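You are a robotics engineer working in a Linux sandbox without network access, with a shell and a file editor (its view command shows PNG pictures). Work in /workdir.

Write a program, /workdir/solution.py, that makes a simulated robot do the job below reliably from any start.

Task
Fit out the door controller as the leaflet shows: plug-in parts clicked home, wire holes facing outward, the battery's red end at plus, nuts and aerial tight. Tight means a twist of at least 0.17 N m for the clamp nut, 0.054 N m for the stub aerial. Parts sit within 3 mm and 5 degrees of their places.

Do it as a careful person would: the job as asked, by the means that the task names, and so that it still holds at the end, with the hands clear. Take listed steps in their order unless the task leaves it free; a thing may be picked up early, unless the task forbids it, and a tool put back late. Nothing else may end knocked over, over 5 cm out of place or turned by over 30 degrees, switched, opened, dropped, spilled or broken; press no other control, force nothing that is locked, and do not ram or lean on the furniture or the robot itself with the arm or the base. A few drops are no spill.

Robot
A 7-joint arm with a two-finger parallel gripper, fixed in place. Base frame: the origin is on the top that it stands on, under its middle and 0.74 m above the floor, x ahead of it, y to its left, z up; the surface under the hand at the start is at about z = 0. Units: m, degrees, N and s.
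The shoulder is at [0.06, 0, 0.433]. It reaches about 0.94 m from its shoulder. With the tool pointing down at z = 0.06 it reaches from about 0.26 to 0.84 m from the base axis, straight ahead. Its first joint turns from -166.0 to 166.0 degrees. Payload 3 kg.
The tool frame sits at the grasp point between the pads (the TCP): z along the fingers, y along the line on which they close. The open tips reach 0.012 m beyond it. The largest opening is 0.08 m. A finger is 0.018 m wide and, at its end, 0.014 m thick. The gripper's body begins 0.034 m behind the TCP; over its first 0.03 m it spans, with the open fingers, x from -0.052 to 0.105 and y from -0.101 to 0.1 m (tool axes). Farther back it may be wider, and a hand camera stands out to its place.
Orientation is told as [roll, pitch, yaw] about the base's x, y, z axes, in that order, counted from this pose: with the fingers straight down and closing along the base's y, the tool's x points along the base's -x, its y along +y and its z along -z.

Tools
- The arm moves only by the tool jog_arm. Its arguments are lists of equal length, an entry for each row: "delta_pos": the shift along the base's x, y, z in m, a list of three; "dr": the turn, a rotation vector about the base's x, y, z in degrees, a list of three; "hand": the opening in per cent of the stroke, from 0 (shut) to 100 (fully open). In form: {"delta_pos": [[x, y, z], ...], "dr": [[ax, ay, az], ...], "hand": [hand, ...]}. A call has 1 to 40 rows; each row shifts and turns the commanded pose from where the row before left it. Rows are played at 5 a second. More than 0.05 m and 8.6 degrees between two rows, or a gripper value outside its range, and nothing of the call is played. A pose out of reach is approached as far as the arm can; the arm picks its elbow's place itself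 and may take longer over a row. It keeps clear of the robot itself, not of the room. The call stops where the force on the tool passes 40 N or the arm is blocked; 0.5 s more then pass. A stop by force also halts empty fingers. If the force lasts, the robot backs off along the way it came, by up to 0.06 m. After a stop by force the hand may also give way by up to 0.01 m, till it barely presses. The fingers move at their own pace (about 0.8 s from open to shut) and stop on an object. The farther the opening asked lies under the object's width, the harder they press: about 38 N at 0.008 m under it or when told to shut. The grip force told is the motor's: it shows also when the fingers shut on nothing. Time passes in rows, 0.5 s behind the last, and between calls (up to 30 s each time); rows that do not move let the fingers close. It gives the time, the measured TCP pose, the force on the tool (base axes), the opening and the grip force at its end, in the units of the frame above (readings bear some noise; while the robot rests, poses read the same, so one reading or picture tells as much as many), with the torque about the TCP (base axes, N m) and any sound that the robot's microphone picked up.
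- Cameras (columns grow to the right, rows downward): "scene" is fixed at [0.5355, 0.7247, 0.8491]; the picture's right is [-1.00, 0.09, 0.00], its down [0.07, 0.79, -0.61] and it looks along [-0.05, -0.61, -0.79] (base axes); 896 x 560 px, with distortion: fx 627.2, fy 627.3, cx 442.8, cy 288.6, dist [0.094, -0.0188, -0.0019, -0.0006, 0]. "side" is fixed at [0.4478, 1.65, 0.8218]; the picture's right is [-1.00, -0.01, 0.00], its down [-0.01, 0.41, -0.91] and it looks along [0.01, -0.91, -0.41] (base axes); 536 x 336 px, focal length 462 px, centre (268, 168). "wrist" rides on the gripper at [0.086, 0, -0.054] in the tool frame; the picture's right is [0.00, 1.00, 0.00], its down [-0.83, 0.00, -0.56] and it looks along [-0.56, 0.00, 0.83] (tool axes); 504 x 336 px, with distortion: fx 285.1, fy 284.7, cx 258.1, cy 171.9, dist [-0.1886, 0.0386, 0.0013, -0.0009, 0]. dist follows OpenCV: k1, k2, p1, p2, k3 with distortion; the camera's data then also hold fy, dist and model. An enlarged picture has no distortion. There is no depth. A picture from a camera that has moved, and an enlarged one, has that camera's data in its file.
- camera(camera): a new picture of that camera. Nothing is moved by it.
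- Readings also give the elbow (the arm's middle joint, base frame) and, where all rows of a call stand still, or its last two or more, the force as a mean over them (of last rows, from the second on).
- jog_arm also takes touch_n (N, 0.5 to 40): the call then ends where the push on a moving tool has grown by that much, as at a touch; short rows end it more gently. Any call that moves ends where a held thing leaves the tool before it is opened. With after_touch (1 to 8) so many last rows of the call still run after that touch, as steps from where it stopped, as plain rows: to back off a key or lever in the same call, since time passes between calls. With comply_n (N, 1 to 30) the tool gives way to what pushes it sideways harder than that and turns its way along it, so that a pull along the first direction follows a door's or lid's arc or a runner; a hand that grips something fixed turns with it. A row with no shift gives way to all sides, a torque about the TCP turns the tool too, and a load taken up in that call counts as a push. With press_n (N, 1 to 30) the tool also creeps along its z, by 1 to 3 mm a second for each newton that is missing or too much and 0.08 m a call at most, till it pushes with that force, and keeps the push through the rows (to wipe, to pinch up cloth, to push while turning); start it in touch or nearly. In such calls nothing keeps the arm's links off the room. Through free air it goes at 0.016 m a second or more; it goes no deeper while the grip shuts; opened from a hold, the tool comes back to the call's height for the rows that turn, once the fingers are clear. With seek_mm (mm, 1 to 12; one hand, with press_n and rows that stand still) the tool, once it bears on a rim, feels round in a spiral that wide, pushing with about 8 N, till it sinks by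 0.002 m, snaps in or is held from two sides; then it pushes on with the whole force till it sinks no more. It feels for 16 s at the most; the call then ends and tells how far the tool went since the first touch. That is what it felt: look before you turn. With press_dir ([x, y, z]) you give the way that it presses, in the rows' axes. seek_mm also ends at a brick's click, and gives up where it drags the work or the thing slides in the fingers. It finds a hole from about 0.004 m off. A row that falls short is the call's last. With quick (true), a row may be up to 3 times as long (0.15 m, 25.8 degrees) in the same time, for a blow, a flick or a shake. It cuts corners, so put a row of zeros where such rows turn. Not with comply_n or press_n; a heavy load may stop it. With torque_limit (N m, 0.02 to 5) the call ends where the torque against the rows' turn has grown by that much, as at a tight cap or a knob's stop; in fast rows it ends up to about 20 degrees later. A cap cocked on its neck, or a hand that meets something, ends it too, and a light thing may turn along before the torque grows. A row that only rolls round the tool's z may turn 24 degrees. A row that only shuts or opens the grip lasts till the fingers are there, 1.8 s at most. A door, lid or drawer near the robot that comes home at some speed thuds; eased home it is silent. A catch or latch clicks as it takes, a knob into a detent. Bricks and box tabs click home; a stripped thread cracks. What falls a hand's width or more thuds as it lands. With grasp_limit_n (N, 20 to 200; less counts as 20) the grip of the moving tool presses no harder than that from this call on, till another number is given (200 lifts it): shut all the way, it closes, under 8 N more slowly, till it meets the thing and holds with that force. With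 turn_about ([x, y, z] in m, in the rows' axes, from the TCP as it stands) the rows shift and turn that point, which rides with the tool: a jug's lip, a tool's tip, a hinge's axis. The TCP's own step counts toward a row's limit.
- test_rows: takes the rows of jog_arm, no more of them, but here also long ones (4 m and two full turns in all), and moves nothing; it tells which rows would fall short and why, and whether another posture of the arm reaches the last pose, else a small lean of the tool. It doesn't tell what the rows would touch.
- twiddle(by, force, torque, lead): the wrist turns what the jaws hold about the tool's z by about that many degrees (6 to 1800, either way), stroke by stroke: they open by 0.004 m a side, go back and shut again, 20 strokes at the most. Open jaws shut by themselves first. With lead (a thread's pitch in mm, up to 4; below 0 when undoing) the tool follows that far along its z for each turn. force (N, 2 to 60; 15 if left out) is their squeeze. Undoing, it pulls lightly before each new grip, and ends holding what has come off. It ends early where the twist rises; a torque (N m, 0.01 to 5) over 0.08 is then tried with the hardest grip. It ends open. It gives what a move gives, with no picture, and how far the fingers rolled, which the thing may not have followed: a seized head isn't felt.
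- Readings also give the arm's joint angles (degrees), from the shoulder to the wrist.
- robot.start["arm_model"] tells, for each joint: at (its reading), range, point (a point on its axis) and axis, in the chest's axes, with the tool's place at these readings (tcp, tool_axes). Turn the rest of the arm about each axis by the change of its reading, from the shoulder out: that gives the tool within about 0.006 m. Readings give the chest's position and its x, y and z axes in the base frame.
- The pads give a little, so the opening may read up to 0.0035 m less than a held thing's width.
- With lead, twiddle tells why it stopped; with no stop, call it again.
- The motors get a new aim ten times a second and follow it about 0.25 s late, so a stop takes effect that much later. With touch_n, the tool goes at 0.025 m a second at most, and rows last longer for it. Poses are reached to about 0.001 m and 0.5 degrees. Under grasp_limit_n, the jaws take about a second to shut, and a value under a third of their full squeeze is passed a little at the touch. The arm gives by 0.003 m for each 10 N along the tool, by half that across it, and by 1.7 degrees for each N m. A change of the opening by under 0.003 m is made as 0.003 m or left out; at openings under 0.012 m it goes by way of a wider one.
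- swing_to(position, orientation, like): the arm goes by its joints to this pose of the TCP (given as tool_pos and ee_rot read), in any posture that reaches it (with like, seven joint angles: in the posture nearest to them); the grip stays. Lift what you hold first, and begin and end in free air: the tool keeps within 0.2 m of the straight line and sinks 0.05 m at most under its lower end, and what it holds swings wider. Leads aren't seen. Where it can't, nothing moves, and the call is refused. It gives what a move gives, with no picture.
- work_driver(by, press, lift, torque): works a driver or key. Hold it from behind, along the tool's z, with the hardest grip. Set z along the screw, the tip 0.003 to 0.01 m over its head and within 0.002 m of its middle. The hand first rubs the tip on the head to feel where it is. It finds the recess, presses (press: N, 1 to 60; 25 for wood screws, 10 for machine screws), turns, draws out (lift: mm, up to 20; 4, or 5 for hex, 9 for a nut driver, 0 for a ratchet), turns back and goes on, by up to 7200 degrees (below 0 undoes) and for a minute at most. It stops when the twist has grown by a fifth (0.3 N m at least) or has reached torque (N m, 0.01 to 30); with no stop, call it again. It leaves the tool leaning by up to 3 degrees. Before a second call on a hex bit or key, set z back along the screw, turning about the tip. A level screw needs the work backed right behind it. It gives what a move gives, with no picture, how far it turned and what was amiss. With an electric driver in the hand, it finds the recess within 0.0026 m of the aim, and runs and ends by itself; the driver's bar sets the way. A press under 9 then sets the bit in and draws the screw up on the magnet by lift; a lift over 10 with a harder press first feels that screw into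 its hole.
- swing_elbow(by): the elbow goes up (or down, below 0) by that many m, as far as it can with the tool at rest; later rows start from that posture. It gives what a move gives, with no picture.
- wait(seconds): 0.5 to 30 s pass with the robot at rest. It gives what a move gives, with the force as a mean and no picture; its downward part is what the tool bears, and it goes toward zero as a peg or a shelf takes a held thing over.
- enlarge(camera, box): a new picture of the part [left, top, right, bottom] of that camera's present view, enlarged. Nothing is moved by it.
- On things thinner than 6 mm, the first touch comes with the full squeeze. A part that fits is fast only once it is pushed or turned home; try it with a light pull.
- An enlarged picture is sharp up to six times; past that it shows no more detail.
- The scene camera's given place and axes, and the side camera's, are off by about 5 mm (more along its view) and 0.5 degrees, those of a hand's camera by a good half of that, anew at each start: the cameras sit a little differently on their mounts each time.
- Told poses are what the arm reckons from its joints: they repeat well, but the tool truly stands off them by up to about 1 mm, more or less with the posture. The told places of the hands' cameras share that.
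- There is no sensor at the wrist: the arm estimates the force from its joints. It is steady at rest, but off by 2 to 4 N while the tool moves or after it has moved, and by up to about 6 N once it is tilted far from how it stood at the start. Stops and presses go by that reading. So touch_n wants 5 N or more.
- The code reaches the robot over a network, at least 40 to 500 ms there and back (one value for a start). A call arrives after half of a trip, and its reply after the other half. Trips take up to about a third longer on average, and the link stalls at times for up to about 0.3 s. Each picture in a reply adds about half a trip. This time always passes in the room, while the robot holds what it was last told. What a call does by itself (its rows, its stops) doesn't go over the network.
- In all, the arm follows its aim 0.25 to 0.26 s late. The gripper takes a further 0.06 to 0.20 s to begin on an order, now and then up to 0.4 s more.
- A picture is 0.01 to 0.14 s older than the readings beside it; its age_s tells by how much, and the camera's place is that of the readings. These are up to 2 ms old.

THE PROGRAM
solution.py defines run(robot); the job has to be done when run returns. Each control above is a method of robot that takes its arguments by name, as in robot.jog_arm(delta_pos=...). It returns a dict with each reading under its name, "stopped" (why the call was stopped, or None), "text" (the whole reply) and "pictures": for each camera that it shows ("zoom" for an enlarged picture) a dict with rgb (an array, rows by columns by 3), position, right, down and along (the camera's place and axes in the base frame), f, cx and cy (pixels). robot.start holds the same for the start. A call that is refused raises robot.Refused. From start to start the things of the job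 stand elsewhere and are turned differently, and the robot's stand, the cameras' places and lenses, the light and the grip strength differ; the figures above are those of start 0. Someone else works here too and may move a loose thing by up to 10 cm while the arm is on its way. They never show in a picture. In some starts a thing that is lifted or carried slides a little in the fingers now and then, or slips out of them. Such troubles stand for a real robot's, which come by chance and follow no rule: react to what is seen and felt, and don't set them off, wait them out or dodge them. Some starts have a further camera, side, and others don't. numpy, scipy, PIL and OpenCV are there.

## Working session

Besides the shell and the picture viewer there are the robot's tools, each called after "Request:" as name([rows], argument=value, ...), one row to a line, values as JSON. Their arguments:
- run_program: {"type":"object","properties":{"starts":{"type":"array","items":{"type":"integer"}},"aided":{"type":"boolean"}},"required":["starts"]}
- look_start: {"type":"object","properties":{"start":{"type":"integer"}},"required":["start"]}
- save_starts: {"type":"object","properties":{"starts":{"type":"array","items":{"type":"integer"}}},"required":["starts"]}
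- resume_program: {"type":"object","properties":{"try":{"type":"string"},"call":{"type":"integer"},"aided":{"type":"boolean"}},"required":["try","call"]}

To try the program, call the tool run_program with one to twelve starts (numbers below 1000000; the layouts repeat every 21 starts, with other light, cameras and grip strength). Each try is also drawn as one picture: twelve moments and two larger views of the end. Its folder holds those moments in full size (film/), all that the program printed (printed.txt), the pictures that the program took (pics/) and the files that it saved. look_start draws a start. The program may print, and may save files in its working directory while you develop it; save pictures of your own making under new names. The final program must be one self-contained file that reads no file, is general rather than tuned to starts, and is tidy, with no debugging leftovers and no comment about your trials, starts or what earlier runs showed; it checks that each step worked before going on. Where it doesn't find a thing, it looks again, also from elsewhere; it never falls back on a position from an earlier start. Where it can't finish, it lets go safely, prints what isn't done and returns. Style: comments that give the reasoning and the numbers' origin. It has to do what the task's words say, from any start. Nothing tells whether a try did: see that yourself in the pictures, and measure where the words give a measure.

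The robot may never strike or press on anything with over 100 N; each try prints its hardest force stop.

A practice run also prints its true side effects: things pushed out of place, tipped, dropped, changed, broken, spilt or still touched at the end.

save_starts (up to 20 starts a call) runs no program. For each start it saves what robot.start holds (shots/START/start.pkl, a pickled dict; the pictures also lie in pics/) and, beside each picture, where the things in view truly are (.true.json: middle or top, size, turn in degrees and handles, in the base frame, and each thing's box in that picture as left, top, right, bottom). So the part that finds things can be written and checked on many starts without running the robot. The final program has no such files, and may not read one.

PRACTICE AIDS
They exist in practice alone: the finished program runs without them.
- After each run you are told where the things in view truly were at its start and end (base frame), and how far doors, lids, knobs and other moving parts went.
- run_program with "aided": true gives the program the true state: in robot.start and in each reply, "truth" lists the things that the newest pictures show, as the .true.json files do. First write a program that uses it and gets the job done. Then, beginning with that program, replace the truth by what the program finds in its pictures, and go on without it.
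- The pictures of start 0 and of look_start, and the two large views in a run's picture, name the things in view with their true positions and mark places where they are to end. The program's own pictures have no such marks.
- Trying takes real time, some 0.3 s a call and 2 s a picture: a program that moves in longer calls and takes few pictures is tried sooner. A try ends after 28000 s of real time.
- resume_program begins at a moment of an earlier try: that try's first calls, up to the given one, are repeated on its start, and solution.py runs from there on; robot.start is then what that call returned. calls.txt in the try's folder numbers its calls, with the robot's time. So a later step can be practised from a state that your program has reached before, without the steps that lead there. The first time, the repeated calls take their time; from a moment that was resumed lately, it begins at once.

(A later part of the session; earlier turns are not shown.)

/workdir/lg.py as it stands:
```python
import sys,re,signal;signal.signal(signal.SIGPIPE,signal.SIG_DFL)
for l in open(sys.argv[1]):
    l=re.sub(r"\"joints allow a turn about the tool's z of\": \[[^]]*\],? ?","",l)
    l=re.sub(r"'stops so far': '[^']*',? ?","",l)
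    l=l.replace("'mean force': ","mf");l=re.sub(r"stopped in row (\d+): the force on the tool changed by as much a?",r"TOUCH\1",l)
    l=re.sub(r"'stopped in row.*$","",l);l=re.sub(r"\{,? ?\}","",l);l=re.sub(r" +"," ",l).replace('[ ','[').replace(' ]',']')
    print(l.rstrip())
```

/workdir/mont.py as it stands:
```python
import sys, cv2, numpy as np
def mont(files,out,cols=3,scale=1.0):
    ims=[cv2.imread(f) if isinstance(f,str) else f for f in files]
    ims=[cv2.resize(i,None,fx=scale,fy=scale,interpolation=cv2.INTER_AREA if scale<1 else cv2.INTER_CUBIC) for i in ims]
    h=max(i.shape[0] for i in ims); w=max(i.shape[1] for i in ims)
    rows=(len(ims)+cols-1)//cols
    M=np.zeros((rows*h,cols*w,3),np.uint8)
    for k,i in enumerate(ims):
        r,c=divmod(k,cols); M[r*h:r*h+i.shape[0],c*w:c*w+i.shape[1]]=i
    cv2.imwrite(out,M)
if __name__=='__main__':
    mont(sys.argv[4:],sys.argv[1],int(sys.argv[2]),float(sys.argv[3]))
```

View /workdir/v/m1.png

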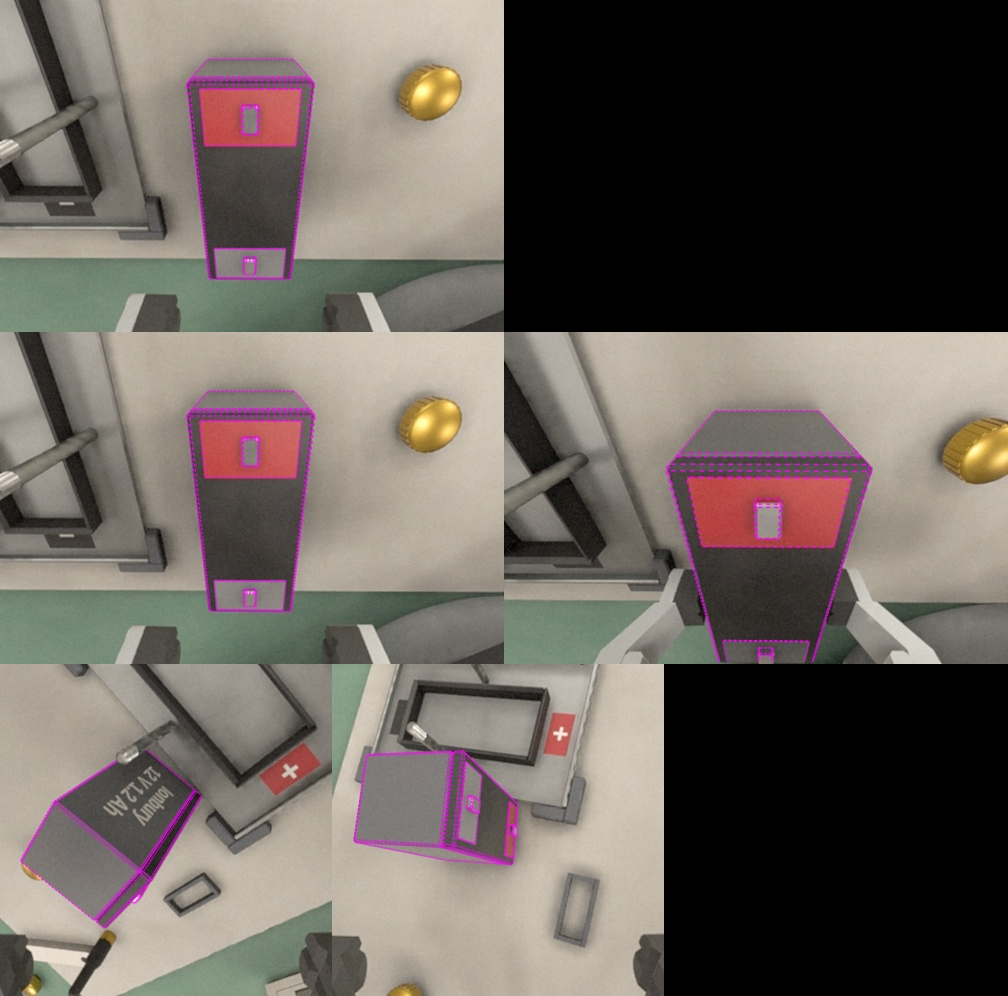

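```bash
cd /workdir; python3 lg.py runs/018_start42/out.txt | grep -v " fit d" | awk '/FITTED battery cpu/{f=1} f{print}' | grep -v "shares\|low_route\|look_again" | cut -c1-200 | head -120
```

```text
865 1379 FITTED battery cpu 223 real 3621
865 1379 PLAN battery clamp up [-0. -0. 1.] width 20.0 28 at [1. 0. 17.8] lean -20 (-20, 'SEAT') 1.0
871 1392 jog {'touch_n': 7} [0. 0. -49.] z 17.3 F [0.8, -4.0, 0.2] o 28.0
875 1400 jog {'touch_n': 15} [0. 0. 127.] z 144.7 F [1.8, -2.3, -0.2] o 19.0
883 1412 CHECK False [0.05 0.25 0.14 0.14 0.25 0.12 0.12 0.26 0.15 0.21] moved [-0.3 0. 2.3 0.3 -0.3 -0.3]
883 1412 TROUBLE in line_up the part has slid too far between the pads
883 1412 TROUBLE in seat the part has slid too far between the pads
884 1414 jog {'touch_n': 15} [0. 0. 20.] z 145.3 F [-0.4, -0.1, -1.8] o 19.0
888 1423 jog {'touch_n': 6} [0. 0. -44.] z 30.3 F [0.3, -0.8, 1.0] o 19.0 TOUCH9
889 1424 jog {'touch_n': 6} [0. 0. -4.] z 26.9 F [-1.1, -2.3, 3.5] o 19.0
890 1426 jog {'touch_n': 5} [0. 0. -16.] z 17.6 F [1.0, -0.4, 1.4] o 19.0 TOUCH9
891 1427 jog {'touch_n': 5} [0. 0. -7.3] z 17.5 F [0.9, -1.0, 2.6] o 19.0 TOUCH3
894 1432 jog {'touch_n': 15} [0. 0. 53.5] z 71.6 F [0.6, -0.9, 0.1] o 28.0
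898 1437 interpret d237 battery clamp 2 score 1384 lead 802 [0.9 0.82] [389.4 245.6 3.8] up [0. 0.01 1.] 1.1
898 1437 RECOVERED from the part has slid too far between the pads
898 1437 PLAN battery clamp up [0. 0.01 1.] width 20.0 28 at [0. 0. 16.6] lean -1 (0, 'SEAT') 1.3
903 1448 jog {'touch_n': 7} [0. 0. -48.9] z 15.4 F [3.3, -1.3, -0.4] o 28.0
907 1453 jog {'touch_n': 15} [0. 0. 53.2] z 67.9 F [1.0, -0.8, -0.9] o 19.0
910 1456 REFUSED swing_to it found no way there; nothing moved from [18.5, 29.4, 20.5, 152.3, 57.6, -12.1, -33.0] {'position': [0.3876801185705742, 0.11434191534625687, 0.12968946763781725], 'orientat
915 1463 CHECK True [0.82 0.83]
917 1466 jog {'touch_n': 8} [0. 0. -16.2] z 108.0 F [0.7, -1.5, 1.6] o 19.0
918 1466 CHECK True [0.79 0.8]
920 1466 as_seen d244 [-0.3 -0.7 -1.5 0.1 -0. 0.1]
920 1466 LINEUP shift [-0.4 -0.7 -1.4]
921 1468 jog {'touch_n': 10} [-0.4 -0.8 0.] z 108.1 F [0.7, -1.5, 1.5] o 19.0
922 1473 jog {'touch_n': 10} [0. 0. -33.4] z 79.8 F [1.7, -0.6, 1.1] o 19.0 TOUCH21
922 1473 PUSH 10 left 1.6 clicked True
922 1473 ENTERED at [0. 0. 0.] off [0.1 -0.2 1.6]
924 1477 jog {'touch_n': 15} [0. 0. 54.9] z 134.6 F [2.1, -0.1, -1.9] o 24.0
928 1483 interpret d245 battery clamp 2 score 278 lead 999 [0.86 -0.01] [386.3 -18.4 69.1] up [-0.01 -0.01 1.] 0.5
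928 1483 find_again battery clamp True
928 1483 off_seat 1.0 0.7 0.7
928 1483 FITTED battery clamp cpu 233 real 3798
928 1483 PLAN clamp nut up [-0. 0. 1.] width 23.2 31 at [0. 0. 16.2] lean 0 (0, 'SEAT') 9.4
934 1505 jog {'touch_n': 7} [0. 0. -39.7] z 24.3 F [2.1, -1.8, -0.3] o 31.0
938 1510 jog {'touch_n': 15} [0. 0. 44.7] z 69.6 F [0.5, -0.1, -2.5] o 21.7
944 1517 CHECK True [0.83 0.86]
946 1520 jog {'touch_n': 8} [0. 0. -15.9] z 109.1 F [1.3, -1.3, 1.6] o 21.7
947 1520 CHECK True [0.82 0.85]
949 1520 as_seen d252 [-0.3 -0.2 0. 0.3 0. 0.]
949 1520 LINEUP shift [-0.3 -0.4 -0.2]
950 1523 jog {'touch_n': 10} [-0.2 -0.5 0.] z 109.0 F [0.8, -1.0, 1.8] o 21.7
951 1526 jog {'touch_n': 6} [0. 0. -21.] z 96.5 F [0.9, -2.2, 0.9] o 21.7 TOUCH10
951 1526 PUSH 6 left 6.1 clicked True
951 1526 ENTERED at [0. 0. 0.] off [0.2 0.3 6.1]
952 1573 twi {'by': 720, 'force': 20, 'torque': 0.0799, 'lead': 1.0} [0.] z 94.8 F [2.5, 1.2, 0.1] o 35.0 {'fingers rolled': 720.0, 'strokes': 5}
953 1574 jog {'touch_n': 10} [-0.1 -0.2 -0.3] z 94.8 F [2.5, 0.6, 0.3] o 35.0
954 1631 twi {'by': 720, 'force': 20, 'torque': 0.0799, 'lead': 1.0} [0.] z 91.8 F [0.6, -1.7, 0.5] o 35.0 {'fingers rolled': 720.0, 'strokes': 6}
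955 1632 jog {'touch_n': 10} [0.4 -0.5 0.7] z 92.9 F [2.1, -1.9, 0.6] o 35.0
955 1632 SCREWED 1
957 1635 jog {'touch_n': 15} [0. 0. 26.7] z 119.2 F [1.6, -1.3, -0.8] o 35.0
961 1640 interpret d253 clamp nut 2 score 336 lead 999 [0.88 0.68] [410.1 6.9 82.3] up [0.01 -0. 1.] 0.5
961 1640 find_again clamp nut True
961 1640 off_seat 0.3 1.1 0.4
961 1640 LEFT clamp nut cpu 248 real 4155
961 1640 PLAN clamp nut up [-0. -0. 1.] width 23.2 31 at [0. 0. 14.8] lean 0 (0, 'SEAT') 9.2
968 1662 jog {'touch_n': 7} [0. 0. -41.2] z 22.6 F [1.0, -1.9, 0.3] o 31.0
972 1667 jog {'touch_n': 15} [0. 0. 44.3] z 67.3 F [0.5, -1.2, -1.0] o 22.5
974 1669 REFUSED swing_to it found no way there; nothing moved from [-10.2, 29.6, -6.8, 151.9, 108.1, 3.3, 59.2] {'position': [0.31009048289564994, -0.14123524700631612, 0.07520034461913416], 'orienta
981 1678 CHECK True [0.81 0.81]
983 1682 jog {'touch_n': 8} [0. 0. -16.1] z 107.1 F [1.0, -1.2, 1.4] o 22.5
984 1682 CHECK True [0.85 0.85]
986 1682 as_seen d260 [1.1 0.8 -1.2 0.1 -0.1 -0.]
986 1682 LINEUP shift [1. 0.8 -1.3]
987 1684 jog {'touch_n': 10} [0.9 0.8 0.] z 107.0 F [1.4, -1.5, 0.9] o 22.5
988 1686 jog {'touch_n': 6} [0. 0. -22.1] z 98.7 F [0.7, 0.8, -0.3] o 22.5 TOUCH7
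988 1686 PUSH 6 left 11.5 clicked True
989 1687 jog {'touch_n': 15} [0. 0. 3.] z 102.0 F [1.6, 1.5, -0.4] o 22.5
990 1687 CHECK True [0.76 0.83]
991 1689 jog {'touch_n': 10} [-1.1 -1.1 0.] z 102.0 F [1.9, -0.3, 0.6] o 22.5
992 1691 jog {'touch_n': 6} [0. 0. -17.3] z 94.7 F [1.1, -0.8, -1.5] o 22.5 TOUCH6
992 1691 PUSH 6 left 7.5 clicked True
993 1692 jog {'touch_n': 15} [0. 0. 5.5] z 100.5 F [-0.1, -0.3, -0.7] o 22.5
994 1692 CHECK True [0.79 0.84]
995 1693 jog {'touch_n': 10} [2.1 2.1 0.] z 100.0 F [0.7, -1.6, 0.0] o 22.5
996 1694 jog {'touch_n': 6} [0. 0. -15.8] z 98.7 F [-0.1, -2.3, 4.4] o 22.5 TOUCH3
996 1694 PUSH 6 left 11.5 clicked True
997 1696 jog {'touch_n': 15} [0. 0. 3.] z 102.2 F [0.3, -1.9, -0.3] o 22.5
998 1696 CHECK True [0.83 0.85]
999 1697 jog {'touch_n': 10} [-2. -0.1 0.] z 101.9 F [0.2, 0.0, 0.4] o 22.5
1000 1699 jog {'touch_n': 6} [0. 0. -17.3] z 98.1 F [-0.8, -1.0, 0.5] o 22.5 TOUCH4
1000 1699 PUSH 6 left 10.9 clicked True
1001 1700 jog {'touch_n': 15} [0. 0. 3.] z 101.3 F [1.0, -1.5, -2.1] o 22.5
1002 1700 CHECK True [0.82 0.86]
1003 1701 jog {'touch_n': 10} [1.8 -1.8 0.] z 100.9 F [0.6, -1.1, -1.3] o 22.5
1004 1702 jog {'touch_n': 6} [0. 0. -16.7] z 98.7 F [0.7, -0.8, 1.8] o 22.5 TOUCH3
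1004 1702 PUSH 6 left 11.5 clicked True
1005 1703 jog {'touch_n': 15} [0. 0. 3.] z 101.8 F [1.1, -0.1, -0.4] o 22.5
1006 1703 CHECK True [0.75 0.83]
1007 1705 jog {'touch_n': 10} [-3. -1.2 0.] z 101.7 F [1.9, 1.0, 0.8] o 22.5
1008 1707 jog {'touch_n': 6} [0. 0. -17.3] z 94.4 F [-1.3, -0.3, 3.8] o 22.5 TOUCH6
1008 1707 PUSH 6 left 7.2 clicked True
1008 1707 ENTERED at [-2.1 -2.1 0.] off [-1.7 -1.7 7.2]
1009 1765 twi {'by': 720, 'force': 20, 'torque': 0.0799, 'lead': 1.0} [0.] z 91.9 F [1.3, -0.8, -0.5] o 35.5 {'fingers rolled': 720.0, 'strokes': 7}
1010 1766 jog {'touch_n': 10} [3.8 8.7 0.5] z 92.7 F [-0.3, -3.2, 1.9] o 35.5
1011 1824 twi {'by': 720, 'force': 20, 'torque': 0.0799, 'lead': 1.0} [0.] z 91.6 F [1.6, -0.9, 0.3] o 35.5 {'fingers rolled': 720.0, 'strokes': 6}
1012 1825 jog {'touch_n': 10} [3.6 9.1 -1.2] z 90.2 F [0.8, -1.7, 0.0] o 35.5
1013 1891 twi {'by': 720, 'force': 20, 'torque': 0.0799, 'lead': 1.0} [0.] z 90.6 F [-1.4, -1.6, 1.9] o 35.5 {'fingers rolled': 720.0, 'strokes': 7}
1014 1892 jog {'touch_n': 10} [3.9 8.8 -2.2] z 87.9 F [4.2, -1.5, -0.8] o 35.5
1015 1907 twi {'by': 720, 'force': 20, 'torque': 0.0799, 'lead': 1.0} [0.] z 88.0 F [0.7, 0.9, 2.1] o 35.5 the twist at the wrist rose to the torque asked for {'fingers rolled': 36.0, 'strokes': 2}
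1016 1908 jog {'touch_n': 10} [-4. 10.1 0.3] z 88.5 F [-0.1, -5.4, 0.5] o 34.3 TOUCH3
1016 1908 SCREWED 2
1018 1912 jog {'touch_n': 15} [0. 0. 30.9] z 119.1 F [2.8, -1.4, 0.7] o 33.5
1023 1918 interpret d266 clamp nut 2 score 276 lead 999 [0.72 0.65] [356.3 -52.2 80.3] up [-0.11 0.06 0.99] 0.5
1023 1918 find_again clamp nut True
1023 1918 off_seat 10.8 -0.9 7.2
1023 1918 PLAN clamp nut up [-0.11 0.06 0.99] width 23.2 31 at [0. 0. 14.8] lean 7 (0, 'SEAT') 12.0
1028 1940 jog {'touch_n': 7} [0. 0. -38.8] z 87.8 F [1.9, -0.7, 1.7] o 30.5
1032 1944 jog {'touch_n': 15} [0. 0. 35.4] z 88.2 F [-2.2, -3.0, -11.5] o 22.5 TOUCH4
1033 1946 jog {'touch_n': 15} [0. 0. 34.4] z 126.7 F [2.2, 2.4, -15.2] o 22.7
1036 1950 CHECK True [0.14 0.8 0.89 0.44 0.89 0.89 0.79 0.88 0.88 0.81] moved [-2.8 0.1 4.9 -0.1 -7.4 -0.]
1036 1950 TROUBLE in line_up the part has slid too far between the pads
1036 1950 TROUBLE in seat the part has slid too far between the pads
1037 1952 jog {'touch_n': 15} [0. 0. 20.] z 144.2 F [3.4, 0.6, -16.2] o 21.7
1038 1954 swi [0.] z 147.1 F [0.9, -1.0, -0.9] o 0.0 the held thing left the tool; the commanded pose is now the
1038 1954 TROUBLE in put the part slipped out of the fingers
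1040 1956 jog {'touch_n': 15} [0. 0. 20.] z 166.2 F [2.2, -0.2, -0.3] o 0.0
1040 1956 RECOVERED from the part has slid too far between the pads
1050 1967 interpret d280 clamp nut 2 score -309 lead 8 [-0. -1.] [271.1 -174.9 19.6] up [0. 1. 0.] 1.0
1054 1973 interpret d281 clamp nut 2 score 20 lead 0 [0.29 0.12] [481.6 78.6 41.4] up [-0.26 0.96 0.14] 1.3
```

```bash
cd /workdir; grep -E "^(100[6-9]|101[0-8]) " runs/018_start42/texts.txt | sed 's/chest position.*chest axes[^|]*|//; s/elbow[^|]*|//' | cut -c1-520; grep -E "^(98[0-9]|99[0-9]|10[0-3][0-9]) " runs/018_start42/truth.txt | tail -22; python3 - <<'E'
from mont import mont
import glob
mont([glob.glob(f'runs/018_start42/d{n}_*.jpg')[0] for n in (260,266,268)],'v/m1.png',1)
E
```

```text
1007 jog_arm {'touch_n': 10} [-3.04 -1.19  0.  ] 0.0 time_s: 1704.9 | tool_pos: [0.3591, -0.0441, 0.1017] | ee_rot: [0.0, -0.2, 44.8] | ft_force: [1.9, 1.0, 0.8] | ft_torque: [-0.18, 0.31, 0.21] | opening: 0.0225 | finger_force: 33.9 | joint angles: [-4.4, 22.4, -16.5, 162.8, -55.6, -7.7, -9.3] |  joints allow a turn about the tool's z of: [240.0, -220.0] | chest position: [0.0002, -0.0001, 0.433] | chest axes: [[1.0, 0.0, 0.0], [0.0, 1.0, 0.0], [0.0, 0.0, 1.0]]
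1008 jog_arm {'touch_n': 6} [  0.     0.   -17.34] 0.0 time_s: 1706.8 | tool_pos: [0.3596, -0.0438, 0.0944] | ee_rot: [0.0, -0.2, 44.8] | ft_force: [-1.3, -0.3, 3.8] | ft_torque: [-0.03, -0.06, 0.29] | opening: 0.0225 | finger_force: 34.2 | joint angles: [-1.3, 24.6, -18.9, 162.1, -54.9, -9.7, -8.9] |  joints allow a turn about the tool's z of: [330.0, -310.0] |  stopped in row 6: the force on the tool changed by as much as was asked; the commanded pose now lies on the row's line, as far along as the tool got
1009 twiddle {'by': 720, 'force': 20, 'torque': 0.0799, 'lead': 1.0} [0.]  time_s: 1765.3 | tool_pos: [0.3559, -0.0524, 0.0919] | ee_rot: [0.2, 0.4, -136.3] | ft_force: [1.3, -0.8, -0.5] | mean force: [1.35, -0.73, -0.52] | ft_torque: [0.08, 0.18, 0.26] | opening: 0.0355 | finger_force: 0.0 | joint angles: [-21.9, 26.3, 23.7, 161.5, 58.6, -11.9, 77.8] |   fingers rolled: 720.0 | strokes: 7
1010 jog_arm {'touch_n': 10} [3.8  8.68 0.5 ] 43.125 time_s: 1766.5 | tool_pos: [0.36, -0.0434, 0.0927] | ee_rot: [0.2, -0.3, -136.3] | ft_force: [-0.3, -3.2, 1.9] | ft_torque: [0.25, 0.02, 0.23] | opening: 0.0355 | finger_force: 0.0 | joint angles: [-14.6, 25.4, 19.3, 160.6, 61.0, -9.7, 78.6] |  joints allow a turn about the tool's z of: [150.0, -360.0] | chest position: [0.0002, -0.0001, 0.433] | chest axes: [[1.0, 0.0, 0.0], [0.0, 1.0, 0.0], [0.0, 0.0, 1.0]]
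1011 twiddle {'by': 720, 'force': 20, 'torque': 0.0799, 'lead': 1.0} [0.]  time_s: 1823.7 | tool_pos: [0.3561, -0.0528, 0.0916] | ee_rot: [-0.2, -0.3, -136.4] | ft_force: [1.6, -0.9, 0.3] | mean force: [1.49, -1.01, 0.5] | ft_torque: [-0.04, 0.16, 0.23] | opening: 0.0355 | finger_force: 0.1 | joint angles: [-15.5, 26.4, 19.9, 157.6, 76.2, -9.0, 62.9] |   fingers rolled: 720.0 | strokes: 6
1012 jog_arm {'touch_n': 10} [ 3.6   9.08 -1.2 ] 43.125 time_s: 1825.0 | tool_pos: [0.3598, -0.0431, 0.0902] | ee_rot: [0.2, 0.0, -136.4] | ft_force: [0.8, -1.7, 0.0] | ft_torque: [0.1, 0.2, 0.06] | opening: 0.0355 | finger_force: 0.0 | joint angles: [-19.7, 28.1, 25.2, 157.1, 76.0, -12.1, 63.5] |  joints allow a turn about the tool's z of: [150.0, -360.0] | chest position: [0.0002, -0.0001, 0.433] | chest axes: [[1.0, 0.0, 0.0], [0.0, 1.0, 0.0], [0.0, 0.0, 1.0]]
1013 twiddle {'by': 720, 'force': 20, 'torque': 0.0799, 'lead': 1.0} [0.]  time_s: 1891.3 | tool_pos: [0.3558, -0.0525, 0.0906] | ee_rot: [0.0, 0.2, -145.3] | ft_force: [-1.4, -1.6, 1.9] | mean force: [-1.76, -1.53, 0.64] | ft_torque: [0.14, -0.08, 0.26] | opening: 0.0355 | finger_force: 0.1 | joint angles: [3.7, 25.9, 2.8, 153.8, 96.1, -1.1, 55.4] |   fingers rolled: 720.0 | strokes: 7
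1014 jog_arm {'touch_n': 10} [ 3.9   8.78 -2.2 ] 43.125 time_s: 1892.4 | tool_pos: [0.3596, -0.0437, 0.0879] | ee_rot: [0.0, 0.2, -145.3] | ft_force: [4.2, -1.5, -0.8] | ft_torque: [0.03, 0.47, 0.15] | opening: 0.0355 | finger_force: 0.0 | joint angles: [4.4, 26.7, 3.7, 153.0, 96.4, -1.6, 56.5] |  joints allow a turn about the tool's z of: [140.0, -270.0] | chest position: [0.0002, -0.0001, 0.433] | chest axes: [[1.0, 0.0, 0.0], [0.0, 1.0, 0.0], [0.0, 0.0, 1.0]]
1015 twiddle {'by': 720, 'force': 20, 'torque': 0.0799, 'lead': 1.0} [0.]  time_s: 1906.8 | tool_pos: [0.3637, -0.0538, 0.088] | ee_rot: [-0.1, -0.1, 170.0] | ft_force: [0.7, 0.9, 2.1] | mean force: [0.59, 0.88, 2.03] | ft_torque: [-0.2, 0.14, 0.25] | opening: 0.0355 | finger_force: 0.1 | joint angles: [-0.1, 26.6, 5.9, 153.6, 89.5, -2.5, 105.7] |   fingers rolled: 36.0 | strokes: 2 | stopped: the twist at the wrist rose to the torque asked for
1016 jog_arm {'touch_n': 10} [-4.   10.08  0.3 ] 43.125 time_s: 1908.4 | tool_pos: [0.3601, -0.0474, 0.0885] | ee_rot: [0.1, 0.0, 169.9] | ft_force: [-0.1, -5.4, 0.5] | ft_torque: [0.1, 0.15, 0.31] | opening: 0.0343 | finger_force: 2.4 | joint angles: [0.5, 26.7, 6.6, 153.2, 94.0, -3.0, 102.6] |  joints allow a turn about the tool's z of: [90.0, -310.0] |  stopped in row 3: the force on the tool changed by as much as was asked; the commanded pose now lies on the row's line, as far along as the tool got
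1017 jog_arm {} [0. 0. 0.] 43.125 time_s: 1909.3 | tool_pos: [0.3601, -0.0474, 0.0885] | ee_rot: [0.1, 0.0, 169.9] | ft_force: [0.1, -5.4, 0.6] | mean force: [0.03, -5.42, 0.6] | ft_torque: [0.09, 0.15, 0.31] | opening: 0.0343 | finger_force: 2.7 | joint angles: [0.5, 26.7, 6.6, 153.2, 94.0, -3.1, 102.6] |  joints allow a turn about the tool's z of: [90.0, -310.0] | chest position: [0.0002, -0.0001, 0.433] | chest axes: [[1.0, 0.0, 0.0], [0.0, 1.0, 0.0], [0.0, 0.0, 1.0]]
1018 jog_arm {'touch_n': 15} [ 0.    0.   30.93] 43.125 time_s: 1911.5 | tool_pos: [0.3604, -0.0462, 0.1191] | ee_rot: [0.0, 0.0, 169.8] | ft_force: [2.8, -1.4, 0.7] | ft_torque: [-0.04, 0.39, 0.06] | opening: 0.0335 | finger_force: 0.0 | joint angles: [52.4, 24.9, -40.9, 159.5, 85.7, 16.0, 118.9] |  joints allow a turn about the tool's z of: [0.0, -330.0] | chest position: [0.0002, -0.0001, 0.433] | chest axes: [[1.0, 0.0, 0.0], [0.0, 1.0, 0.0], [0.0, 0.0, 1.0]]
990 clamp nut [0.363, -0.041, 0.095] -133.0 1 [0.087, 0.104]
990 clamp nut [0.41, 0.007, 0.084] -65.0 0 [0.076, 0.092]
994 clamp nut [0.361, -0.043, 0.094] -134.0 0 [0.086, 0.102]
994 clamp nut [0.41, 0.007, 0.084] -65.0 0 [0.076, 0.092]
998 clamp nut [0.363, -0.04, 0.095] -134.0 1 [0.087, 0.103]
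998 clamp nut [0.41, 0.007, 0.084] -65.0 0 [0.076, 0.092]
1002 clamp nut [0.361, -0.04, 0.094] -134.0 1 [0.086, 0.103]
1002 clamp nut [0.41, 0.007, 0.084] -65.0 0 [0.076, 0.092]
1006 clamp nut [0.363, -0.042, 0.095] -134.0 2 [0.087, 0.103]
1006 clamp nut [0.41, 0.007, 0.084] -65.0 0 [0.076, 0.092]
1021 clamp nut [0.356, -0.052, 0.082] 162.0 0 [0.074, 0.09]
1021 clamp nut [0.405, -0.003, 0.084] -65.0 0 [0.076, 0.092]
1023 clamp nut [0.356, -0.052, 0.082] 162.0 0 [0.074, 0.09]
1023 clamp nut [0.405, -0.003, 0.084] -65.0 0 [0.076, 0.092]
1026 clamp nut [0.356, -0.052, 0.082] 162.0 0 [0.074, 0.09]
1026 clamp nut [0.405, -0.003, 0.084] -65.0 0 [0.076, 0.092]
1029 clamp nut [0.356, -0.052, 0.082] 162.0 0 [0.074, 0.09]
1029 clamp nut [0.405, -0.003, 0.084] -65.0 0 [0.076, 0.092]
1031 clamp nut [0.356, -0.052, 0.082] 162.0 0 [0.074, 0.09]
1031 clamp nut [0.405, -0.003, 0.084] -65.0 0 [0.076, 0.092]
1036 clamp nut [0.358, -0.045, 0.115] 157.0 7 [0.105, 0.125]
1036 clamp nut [0.408, 0.004, 0.108] -65.0 7 [0.098, 0.118]
```

View /workdir/v/m1.png

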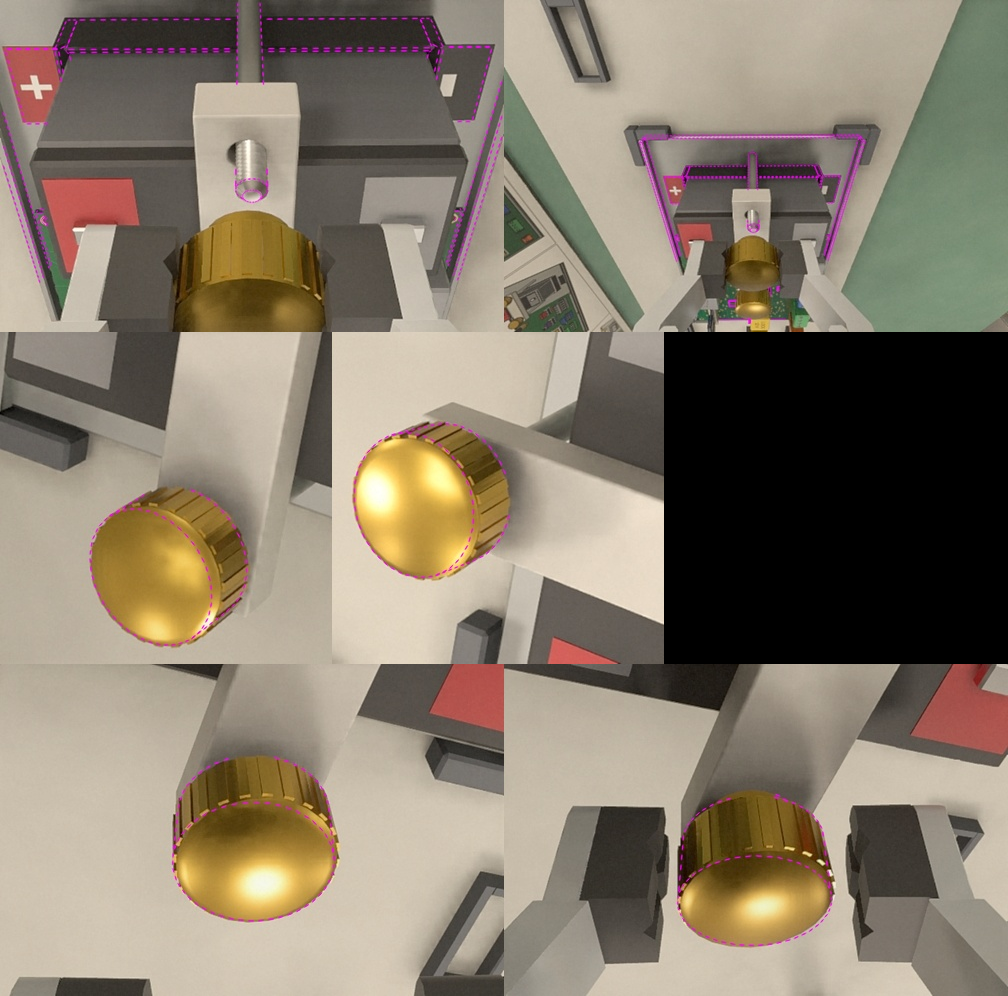

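```bash
cd /workdir; python3 lg.py runs/018_start36/out.txt | grep -v " fit d" | awk '/SNATCH/{f=1} f{print; n++} n>24{exit}' | cut -c1-200; for s in 32 33; do echo == $s; python3 lg.py runs/018_start$s/out.txt | grep -v " fit d" | grep -B7 -A12 "TROUBLE in.*held back" | head -32| grep -v "shares\|low_route\|look_again" | cut -c1-170; done
```

```text
225 385 PLAN purple fuse up [0. 1. -0.] width 20.0 36 at [0.2 11.1 11.] lean -10 SNATCH 4.2
229 400 look_again d045 [-0.3 0.6 0. -0. -0.2 -0.]
229 400 shares 0.88
231 404 jog {'touch_n': 7} [0. 0. -43.2] z 22.1 F [-0.7, -0.7, 1.6] o 36.2
232 404 look_again d046 [-0.3 0.1 0.4 0. 0. 0.1]
232 404 shares 0.88
234 408 jog {'touch_n': 15} [0. 0. 43.6] z 65.3 F [0.9, -0.3, 1.9] o 18.2
234 408 low_route 2 0.0
238 416 jog {'touch_n': 6} [0. 0. -43.4] z 22.3 F [0.7, -1.3, 1.0] o 18.2
239 418 jog {'touch_n': 5} [0. 0. -16.] z 14.1 F [-0.4, -0.7, 2.1] o 18.2 TOUCH7
240 419 jog {'touch_n': 5} [0. 0. -7.7] z 14.1 F [-0.6, -0.8, 2.0] o 18.2 TOUCH3
243 424 jog {'touch_n': 15} [0. 0. 23.3] z 37.8 F [-0.6, 0.3, 1.1] o 27.2
244 426 jog {'touch_n': 15} [0. 0. 27.6] z 65.0 F [0.8, -1.6, 1.8] o 27.2
248 431 interpret d047 purple fuse 2 score 339 lead 181 [0.83 0.92] [597. -120.3 3.] up [0. 1. -0.] 1.3
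248 431 PLAN purple fuse up [0. 1. -0.] width 19.0 27 at [0. 13.1 20.3] lean 45 (-45, 'SEAT') 0.9
252 440 look_again d048 [0.1 -0.4 0.2 0. 0.1 -0.2]
252 440 shares 0.8
254 445 jog {'touch_n': 7} [0. 0. -50.7] z 15.7 F [-0.1, -1.2, 1.1] o 27.2
255 445 look_again d049 [0. -0. 0.3 0.1 0.2 0.1]
255 445 shares 0.89
258 450 jog {'touch_n': 15} [0. 0. 51.8] z 68.3 F [1.4, -1.9, -1.0] o 17.9
258 450 low_route 7 0.0
266 462 CHECK True [0.78 0.79]
268 465 jog {'touch_n': 8} [0. 0. -28.] z 56.3 F [3.8, -2.1, 1.4] o 17.9
269 465 CHECK True [0.81 0.82]
== 32
621 966 jog {'touch_n': 7} [0. 0. -42.9] z 32.1 F [2.5, -2.2, 0.9] o 12.9
622 966 as_seen d134 [-0.6 -0.6 -1.5 0.6 -0.1 -0.1]
625 970 jog {'touch_n': 15} [0. 0. 44.5] z 35.1 F [-1.4, -1.7, 5.7] o 4.6 TOUCH3
626 971 jog {'touch_n': 15} [0. 0. 42.1] z 37.1 F [-1.3, -1.9, 5.8] o 4.6 TOUCH3
626 971 TROUBLE in line_up the hand is held back
626 971 TROUBLE in seat the hand is held back
627 972 jog {'touch_n': 6} [0. 0. -37.1] z 36.6 F [-0.3, -0.3, -2.3] o 4.6 TOUCH2
628 973 jog {'touch_n': 6} [0. 0. -36.6] z 36.6 F [0.4, 0.0, 1.1] o 4.6 TOUCH2
631 977 jog {'touch_n': 15} [0. 0. 32.7] z 69.8 F [2.3, -0.4, -2.4] o 12.6
631 977 RECOVERED from the hand is held back
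633 980 jog {'touch_n': 15} [0. 0. 6.1] z 76.0 F [0.4, -1.5, -1.2] o 80.1
642 989 interpret d137 speech card 2 score 152 lead 281 [0.46 0.25] [438.2 -96.9 23.8] up [-0. -0. 1.] 1.5
645 994 interpret d138 speech card 3 score 367 lead 999 [0.52 0.33] [438.6 -96.9 23.8] up [0. -0. 1.] 2.5
645 994 find_again speech card True
645 994 PLAN speech card up [0. -0. 1.] width 5.2 13 at [0. 0. 24.7] lean 0 (0, 'SEAT') 2.4
649 1010 as_seen d140 [-0.2 -0.2 -0.6 0.3 0. 0.1]
== 33
678 1078 jog {'touch_n': 7} [0. 0. -76.3] z 32.7 F [-2.5, -2.8, 0.1] o 12.9
679 1078 as_seen d156 [-0.5 -0.3 -1. 0.5 -0. -0.1]
682 1081 jog {'touch_n': 15} [0. 0. 89.6] z 34.3 F [2.5, -2.4, -1.4] o 4.5 TOUCH3
683 1082 jog {'touch_n': 15} [0. 0. 88.] z 36.7 F [2.0, -2.8, 1.0] o 4.5 TOUCH3
683 1082 TROUBLE in line_up the hand is held back
683 1082 TROUBLE in seat the hand is held back
684 1083 jog {'touch_n': 6} [0. 0. -36.7] z 35.9 F [-0.1, -1.7, -0.9] o 4.5 TOUCH2
685 1084 jog {'touch_n': 6} [0. 0. -35.9] z 35.4 F [-0.1, -1.7, -0.5] o 4.5 TOUCH2
688 1089 jog {'touch_n': 15} [0. 0. 33.7] z 70.1 F [-0.8, -0.3, 0.3] o 13.5
688 1089 RECOVERED from the hand is held back
690 1092 jog {'touch_n': 15} [0. 0. 39.1] z 109.8 F [-0.1, -1.2, -0.2] o 79.8
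699 1100 interpret d159 speech card 2 score 311 lead 410 [0.58 0.45] [650.2 184.7 23.8] up [0. -0. 1.] 1.6
699 1100 find_again speech card True
699 1100 PLAN speech card up [0. -0. 1.] width 5.2 13 at [0. 0. 24.7] lean 0 (0, 'SEAT') 2.4
703 1114 as_seen d161 [0.6 0.1 -0.5 0.2 0. 0.1]
705 1118 jog {'touch_n': 7} [0. 0. -76.3] z 32.7 F [-0.6, -1.1, -0.5] o 12.9
```

```bash
cd /workdir; cat src/g_board.py | sed -n 1,80p; sed -n 60,135p src/c_vision.py
```

```text
# ---------------------------------------------------------------- finding the board and truing the camera

def outline(view, points):
    """The filled outline of a convex body in a picture, ready for cv2 with four bits after the point."""
    return cv2.convexHull((view.project(points).clip(-3000, 3000) * 16).astype(np.int32))


def uncovered(view):
    """The pixels that the fingers leave free."""
    free = np.ones(view.rgb.shape[:2], np.uint8)
    for shape, T in view.blockers:
        cv2.fillConvexPoly(free, outline(view, apply(T, shape.middle + 1.08 * (shape.corners - shape.middle))), 0, shift=4)
    return free


def sample(view, image, points):
    """The values of an image, laid over the view's picture, at a grid of points; zero outside it."""
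    uv = view.project(points).astype(np.float32)
    return cv2.remap(image, uv[..., 0], uv[..., 1], cv2.INTER_LINEAR)


def tones(rgb):
    """Brightness and greenness, as logarithms so that light and colour cast only add a constant."""
    r, g, b = np.moveaxis(np.log(np.asarray(rgb, np.float32) + 0.03), -1, 0)
    return np.stack([(r + g + b) / 3, 3 * (g - (r + b) / 2)], -1)


def match_board(views, guess, cell, half_size, search, turns):
    """The board's pose whose plan, drawn from above, best matches the views. Gives it and the correlation."""
    half = (np.array(half_size) / cell).astype(int)
    plan = np.empty((*(8 * half[::-1]), 3), np.float32)
    plan[:] = COLOURS['mat']
    for piece in sorted(BOARD.pieces + CHASSIS.pieces, key=lambda p: p.high[2]):
        corners = cv2.convexHull(((piece.corners[:, :2] / cell + half) * 4 * 16 - 8).astype(np.int32))
        cv2.fillConvexPoly(plan, corners, COLOURS[piece.paint], shift=4)
    plan = tones(cv2.resize(plan, tuple(2 * half), interpolation=cv2.INTER_AREA))
    n = int(search / cell) + half.max()
    grid = np.stack([*np.meshgrid(*[(np.arange(-n, n) + 0.5) * cell] * 2), np.full((2 * n, 2 * n), 0.016)], -1)
    grid, total, weight = apply(guess, grid), 0, 1e-9
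    for view in views:
        steepness = unit(view.eye - grid)[..., 2:].astype(np.float32)
        share = steepness ** 8 * sample(view, uncovered(view), grid)[..., None]
        smooth = cv2.GaussianBlur(view.rgb, (0, 0), max(0.4 * cell * view.f / view.eye[2], 0.5))
        total, weight = total + share * sample(view, smooth, grid) / 255, weight + share
    top, found = tones(total / weight + 0.4 * (weight < 1e-8)), []
    for angle in turns:
        turned = cv2.warpAffine(top, cv2.getRotationMatrix2D((n - 0.5, n - 0.5), float(angle), 1), (2 * n, 2 * n), borderMode=cv2.BORDER_REPLICATE)
        _, score, _, corner = cv2.minMaxLoc(cv2.matchTemplate(turned, plan, cv2.TM_CCOEFF_NORMED))
        found.append((score, angle, *((corner + half - n) * cell)))
    score, angle, x, y = max(found)
    return guess @ pose(R=turn(Z, angle)) @ pose((x, y, 0)), score


def level(T):
    """The nearest pose with z straight up."""
    return pose(T[:3, 3], turn(Z, np.degrees(np.arctan2(T[1, 0] - T[0, 1], T[0, 0] + T[1, 1]))))


def calibrate(T, stations, correction, joints):
    """Fits the chassis' pose and the wrist camera's true place on its mount together.

    Each station is a posture and the views from it; the stations differ in tilt and roll.
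    """
    # The camera is told to be off by some 3 mm and 0.3 degrees; the chassis lies level.
    # The joints' zeros are unknowns too: 0.08 degrees on each makes the 1 mm that the tool is told to be off by.
    known = np.r_[np.full(3, 1 / 0.004), np.full(3, 1 / 0.006), 0, 0, 0, 1 / 0.001, 1 / 0.001, 0, np.full(7, 1 / 0.0014)] ** 2
    # However well a picture fits, the model of the chassis is good to about 0.15 mm and 0.08 degrees only.
    wobble = np.diag(np.repeat([0.00015, 0.0014], 3) ** 2)
    for sigmas in ((5, 4, 3, 3, 2, 2, 2, 1.4, 1.4, 1, 1, 0.7), (2, 1.4, 1, 1, 0.7, 0.7, 0.5, 0.5), (0.7, 0.5, 0.5, 0.4, 0.3, 0.3, 0.25)):
        terms = []
        for q, views in stations:
            told = views[0].told
            for view in views:
                view.T = view.told @ correction
            seen, info = refine(CHASSIS, T, views, sigmas, (T, belief(15, 1.0, 5.0)))
            # Moving the camera is, to the picture, moving the chassis the other way.
            G = np.hstack([-np.kron(np.eye(2), told[:3, :3]), np.eye(6), -joints.leverage(q, T)])
            G[:3, 3:6] = np.cross(T[:3, 3] - views[0].eye, told[:3, :3].T).T
            weight = 1 - 0.7 * floor[v, u] / np.maximum(rise, 1e-6)
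            self._edges = place[peak], n[peak], weight[peak]
        return self._edges


def match(shape, T, view, index, sigma):
    """Shares the picture's edge points out among the strokes `index`, within about sigma (m).

    Gives per stroke the edge length found and its mean offset (both in m), and the
    derivative of that offset by a nudge of T.
    """
    points, strokes = apply(T, shape.points[index]), shape.strokes[index] @ T[:3, :3].T
    uv = view.project(points)
    span = view.project(points + strokes / 2) - view.project(points - strokes / 2)
    length, along = np.linalg.norm(span, axis=1), unit(span)
    normal = along[:, ::-1] * [-1, 1]
    scale = view.scale(points.mean(0))
    s = max(sigma * scale, 0.6)
    place, n, weight = view.edges
    near = np.flatnonzero(((place > uv.min(0) - 3 * s - 9) & (place < uv.max(0) + 3 * s + 9)).all(1))
    every = int(np.clip(s / 1.5, 1, 5))
    near = near[::every]
    place, n, weight = place[near], n[near], weight[near] * every
    # The direction is searched together with the place, as a doubled angle since an edge has no sense.
    reach = length.max() / 2 + 3 * s

    def key(p, m):
        return np.c_[p, 0.9 * reach * (m[:, 0] ** 2 - m[:, 1] ** 2), 1.8 * reach * m[:, 0] * m[:, 1]]

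    _, j = cKDTree(key(uv, normal)).query(key(place, n), k=5, distance_upper_bound=1.2 * reach)
    i, slot = np.nonzero(j < len(uv))
    j = j[i, slot]
    d = place[i] - uv[j]
    across, beyond = (d * normal[j]).sum(1), np.maximum(np.abs((d * along[j]).sum(1)) - length[j] / 2, 0)
    skew = (n[i] * along[j]).sum(1) / (0.12 + 0.1 * min(sigma / MM, 1.5))
    fit = np.exp(-0.5 * ((across / s) ** 2 + (beyond / (0.5 * s)) ** 2 + skew ** 2))
    share = weight[i] * fit / (np.bincount(i, fit, len(place))[i] + 0.2)
    found = np.bincount(j, share, len(uv))
    offset = np.bincount(j, share * across, len(uv)) / np.maximum(found, 1e-9)
    c = (points - view.eye) @ view.T[:3, :3]
    pull = np.c_[normal, -(normal * c[:, :2]).sum(1) / c[:, 2]] * (view.f / scale / c[:, 2:]) @ view.T[:3, :3].T
    return found / scale, offset / scale, np.c_[pull, np.cross(points - T[:3, 3], pull)], length / scale


def evidence(shape, T, view, index, sigma):
    """The normal equations that one view gives for a nudge of T (sigma in mm)."""
    if len(index) < 4:
        return np.zeros((6, 6)), np.zeros(6)
    found, offset, J, length = match(shape, T, view, index, sigma * MM)
    # Each 4 mm of edge counts as one measurement that is good to sigma.
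    weighted = J.T * np.minimum(found, 1.5 * length) / (4 * MM) / (sigma * MM) ** 2
    return weighted @ J, weighted @ offset


def belief(shift, tilt, yaw):
    """The information matrix of a pose known to `shift` mm, `tilt` degrees out of level and `yaw` degrees."""
    return np.diag(np.r_[np.full(3, shift * MM), np.radians([tilt, tilt, yaw])] ** -2.0)


def refine(shape, T, views, sigmas, prior=None, blockers=()):
    """Moves the shape onto the edges in the views, from coarse to fine (sigmas in mm).

    prior is (pose, information matrix). Gives the pose and the information that the views hold on it.
    """
    info, seen_at, sight = np.zeros((6, 6)), None, None
    lever = np.repeat([1, shape.radius], 3)
    for sigma in sigmas:
        if seen_at is None or np.abs(difference(T, seen_at) * lever).max() > 1.2 * MM:
            sight, seen_at = [shape.visible(T, view, blockers) for view in views], T
        sums = [evidence(shape, T, view, index, sigma) for view, index in zip(views, sight)]
        info, pull = sum(s[0] for s in sums), sum(s[1] for s in sums)
        A = info + np.diag(lever / (4 * sigma * MM)) ** 2
        if prior is not None:
            A, pull = A + prior[1], pull + prior[1] @ difference(prior[0], T)
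        T = nudged(T, np.linalg.solve(A, pull))
    return T, info
```

```bash
cd /workdir; python3 lg.py runs/018_start36/out.txt | grep -v " fit d" | grep -A26 "PLAN relay.*SNATCH" | cut -c1-200 | head -40; sed -n 80,122p src/g_board.py
```

```text
628 1062 PLAN relay up [0. 1. 0.] width 24.0 40 at [13.3 13.7 31.7] lean -20 SNATCH 11.3
630 1077 jog {'touch_n': 15} [0. 0. 14.8] z 89.6 F [2.2, -1.4, 3.2] o 40.3
632 1080 look_again d133 [0.4 0.2 0.2 -0.1 -0. 0.1]
632 1080 shares 0.91
634 1087 jog {'touch_n': 7} [0. 0. -114.4] z 24.2 F [-0.2, -1.1, 2.1] o 40.3
635 1087 look_again d134 [-0.3 -0.1 -0.5 0. 0.2 0.]
635 1087 shares 0.85
636 1089 TROUBLE in take the jaws missed the part
638 1095 jog {'touch_n': 15} [0. 0. 107.3] z 131.5 F [1.4, 0.0, 1.9] o 40.0
638 1095 RECOVERED from the jaws missed the part
647 1105 jog {'touch_n': 15} [0. 0. 16.8] z 154.3 F [-0.5, -0.9, 0.9] o 80.0
650 1108 interpret d135 relay 2 score 660 lead 221 [0.83 0.52] [615.7 -577.1 10.5] up [-0. 1. -0.] 1.7
650 1108 find_again relay True
650 1108 PLAN none relay 0.7
650 1108 PLAN none relay 11.9
651 1124 jog {'touch_n': 15} [0. 0. 20.] z 166.2 F [0.1, -2.2, 2.2] o 80.0
651 1124 RECOVERED from there is no way to take the part
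662 1138 interpret d136 relay 2 score 557 lead 208 [0.76 0.49] [615.6 -577.2 10.5] up [-0. 1. 0.] 1.6
662 1138 find_again relay True
662 1138 PLAN none relay 0.7
662 1138 PLAN none relay 13.5
663 1157 jog {'touch_n': 15} [0. 0. 20.] z 149.8 F [2.7, 0.3, 1.5] o 80.0
663 1157 RECOVERED from there is no way to take the part
673 1167 interpret d137 relay 2 score 689 lead 341 [0.76 0.78] [615.6 -577. 10.5] up [-0. 1. -0.] 1.5
673 1167 find_again relay True
673 1167 PLAN none relay 0.7
673 1167 PLAN none relay 9.7
            G[:3, 3:6] = np.cross(T[:3, 3] - views[0].eye, told[:3, :3].T).T
            terms.append((G, np.linalg.solve(np.eye(6) + info @ wobble, info), difference(seen, T)))
        trust = np.ones(len(stations))
        for _ in range(6):
            A = np.diag(known) + sum(w * G.T @ W @ G for w, (G, W, _) in zip(trust, terms))
            b = sum(w * G.T @ W @ d for w, (G, W, d) in zip(trust, terms))
            step = np.linalg.solve(A, b - known * np.r_[difference(correction, pose()), difference(T, level(T)), np.zeros(7)])
            # A station whose fit went astray loses its say.
            trust = np.array([1 / (1 + (d - G @ step) @ W @ (d - G @ step) / 20) for G, W, d in terms])
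        # The chassis is kept where the arm, as it reckons its own pose, finds it on average.
        correction, T = nudged(correction, step[:6]), nudged(T, np.mean([G[:, 6:] @ step[6:] for G, _, _ in terms], 0))
    return level(T), correction


def agreement(shape, T, view, sigma, blockers=()):
    """The length of the shape's edges in sight, and how much of it the picture shows within sigma (mm)."""
    index = shape.visible(T, view, blockers)
    if len(index) < 4:
        return np.zeros(2)
    found, offset, _, length = match(shape, T, view, index, sigma * MM)
    return np.array([length.sum(), (np.minimum(found / 0.6, length) * np.exp(-0.5 * (offset / (1.5 * sigma * MM)) ** 2)).sum()])


def find_board(arm):
    """Looks round from high up, then at the chassis. Gives the board's pose to a few mm, and the views."""
    # The leaflet, 0.27 m high, is the tallest thing on the table; till it is found it may be anywhere.
    room = Room(arm.joints, (0.35, 0), [(PEDESTAL, pose())], lid=0.27)
    arm.asked = STROKE
    arm.slide(shifted(arm.aim, Z * max(0.4 - arm.T[2, 3], 0)), 0.2)
    wide = []
    for bearings, reach in (((0, -55, 55), 0.42), ((25, -25, -80, 80), 0.52)):
        for bearing in bearings:
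            T = pose(arm.joints.shoulder * [1, 1, 0], turn(Z, bearing)) @ pose((reach, 0, 0.47), turn(Y, 20) @ DOWN)
            arm.travel(room, T, room.reach(T[None], arm.q)[0][0])
            wide.append(arm.enlarge(np.zeros(2), arm.frame))
        board, _ = match_board(wide, pose((0.35, 0, 0)), 6 * MM, (0.42, 0.18), 0.5, range(0, 360, 3))
        middle = apply(board, [0, 0, 0.02])
        if arm.look_at(room, middle, 0.4, steepest=20) or arm.look_at(room, middle, 0.4):
            board, score = match_board([arm.photo(middle, 0.13)], board, 1.5 * MM, (0.15, 0.09), 0.04, np.arange(-5, 5.1, 0.5))
            # The chassis' plan correlates by about 0.8 with its picture, and by far less with anything else.
            if score > 0.55:
                return board, wide + [arm.enlarge(np.zeros(2), arm.frame)]
    raise Trouble('the chassis is not to be seen')
```

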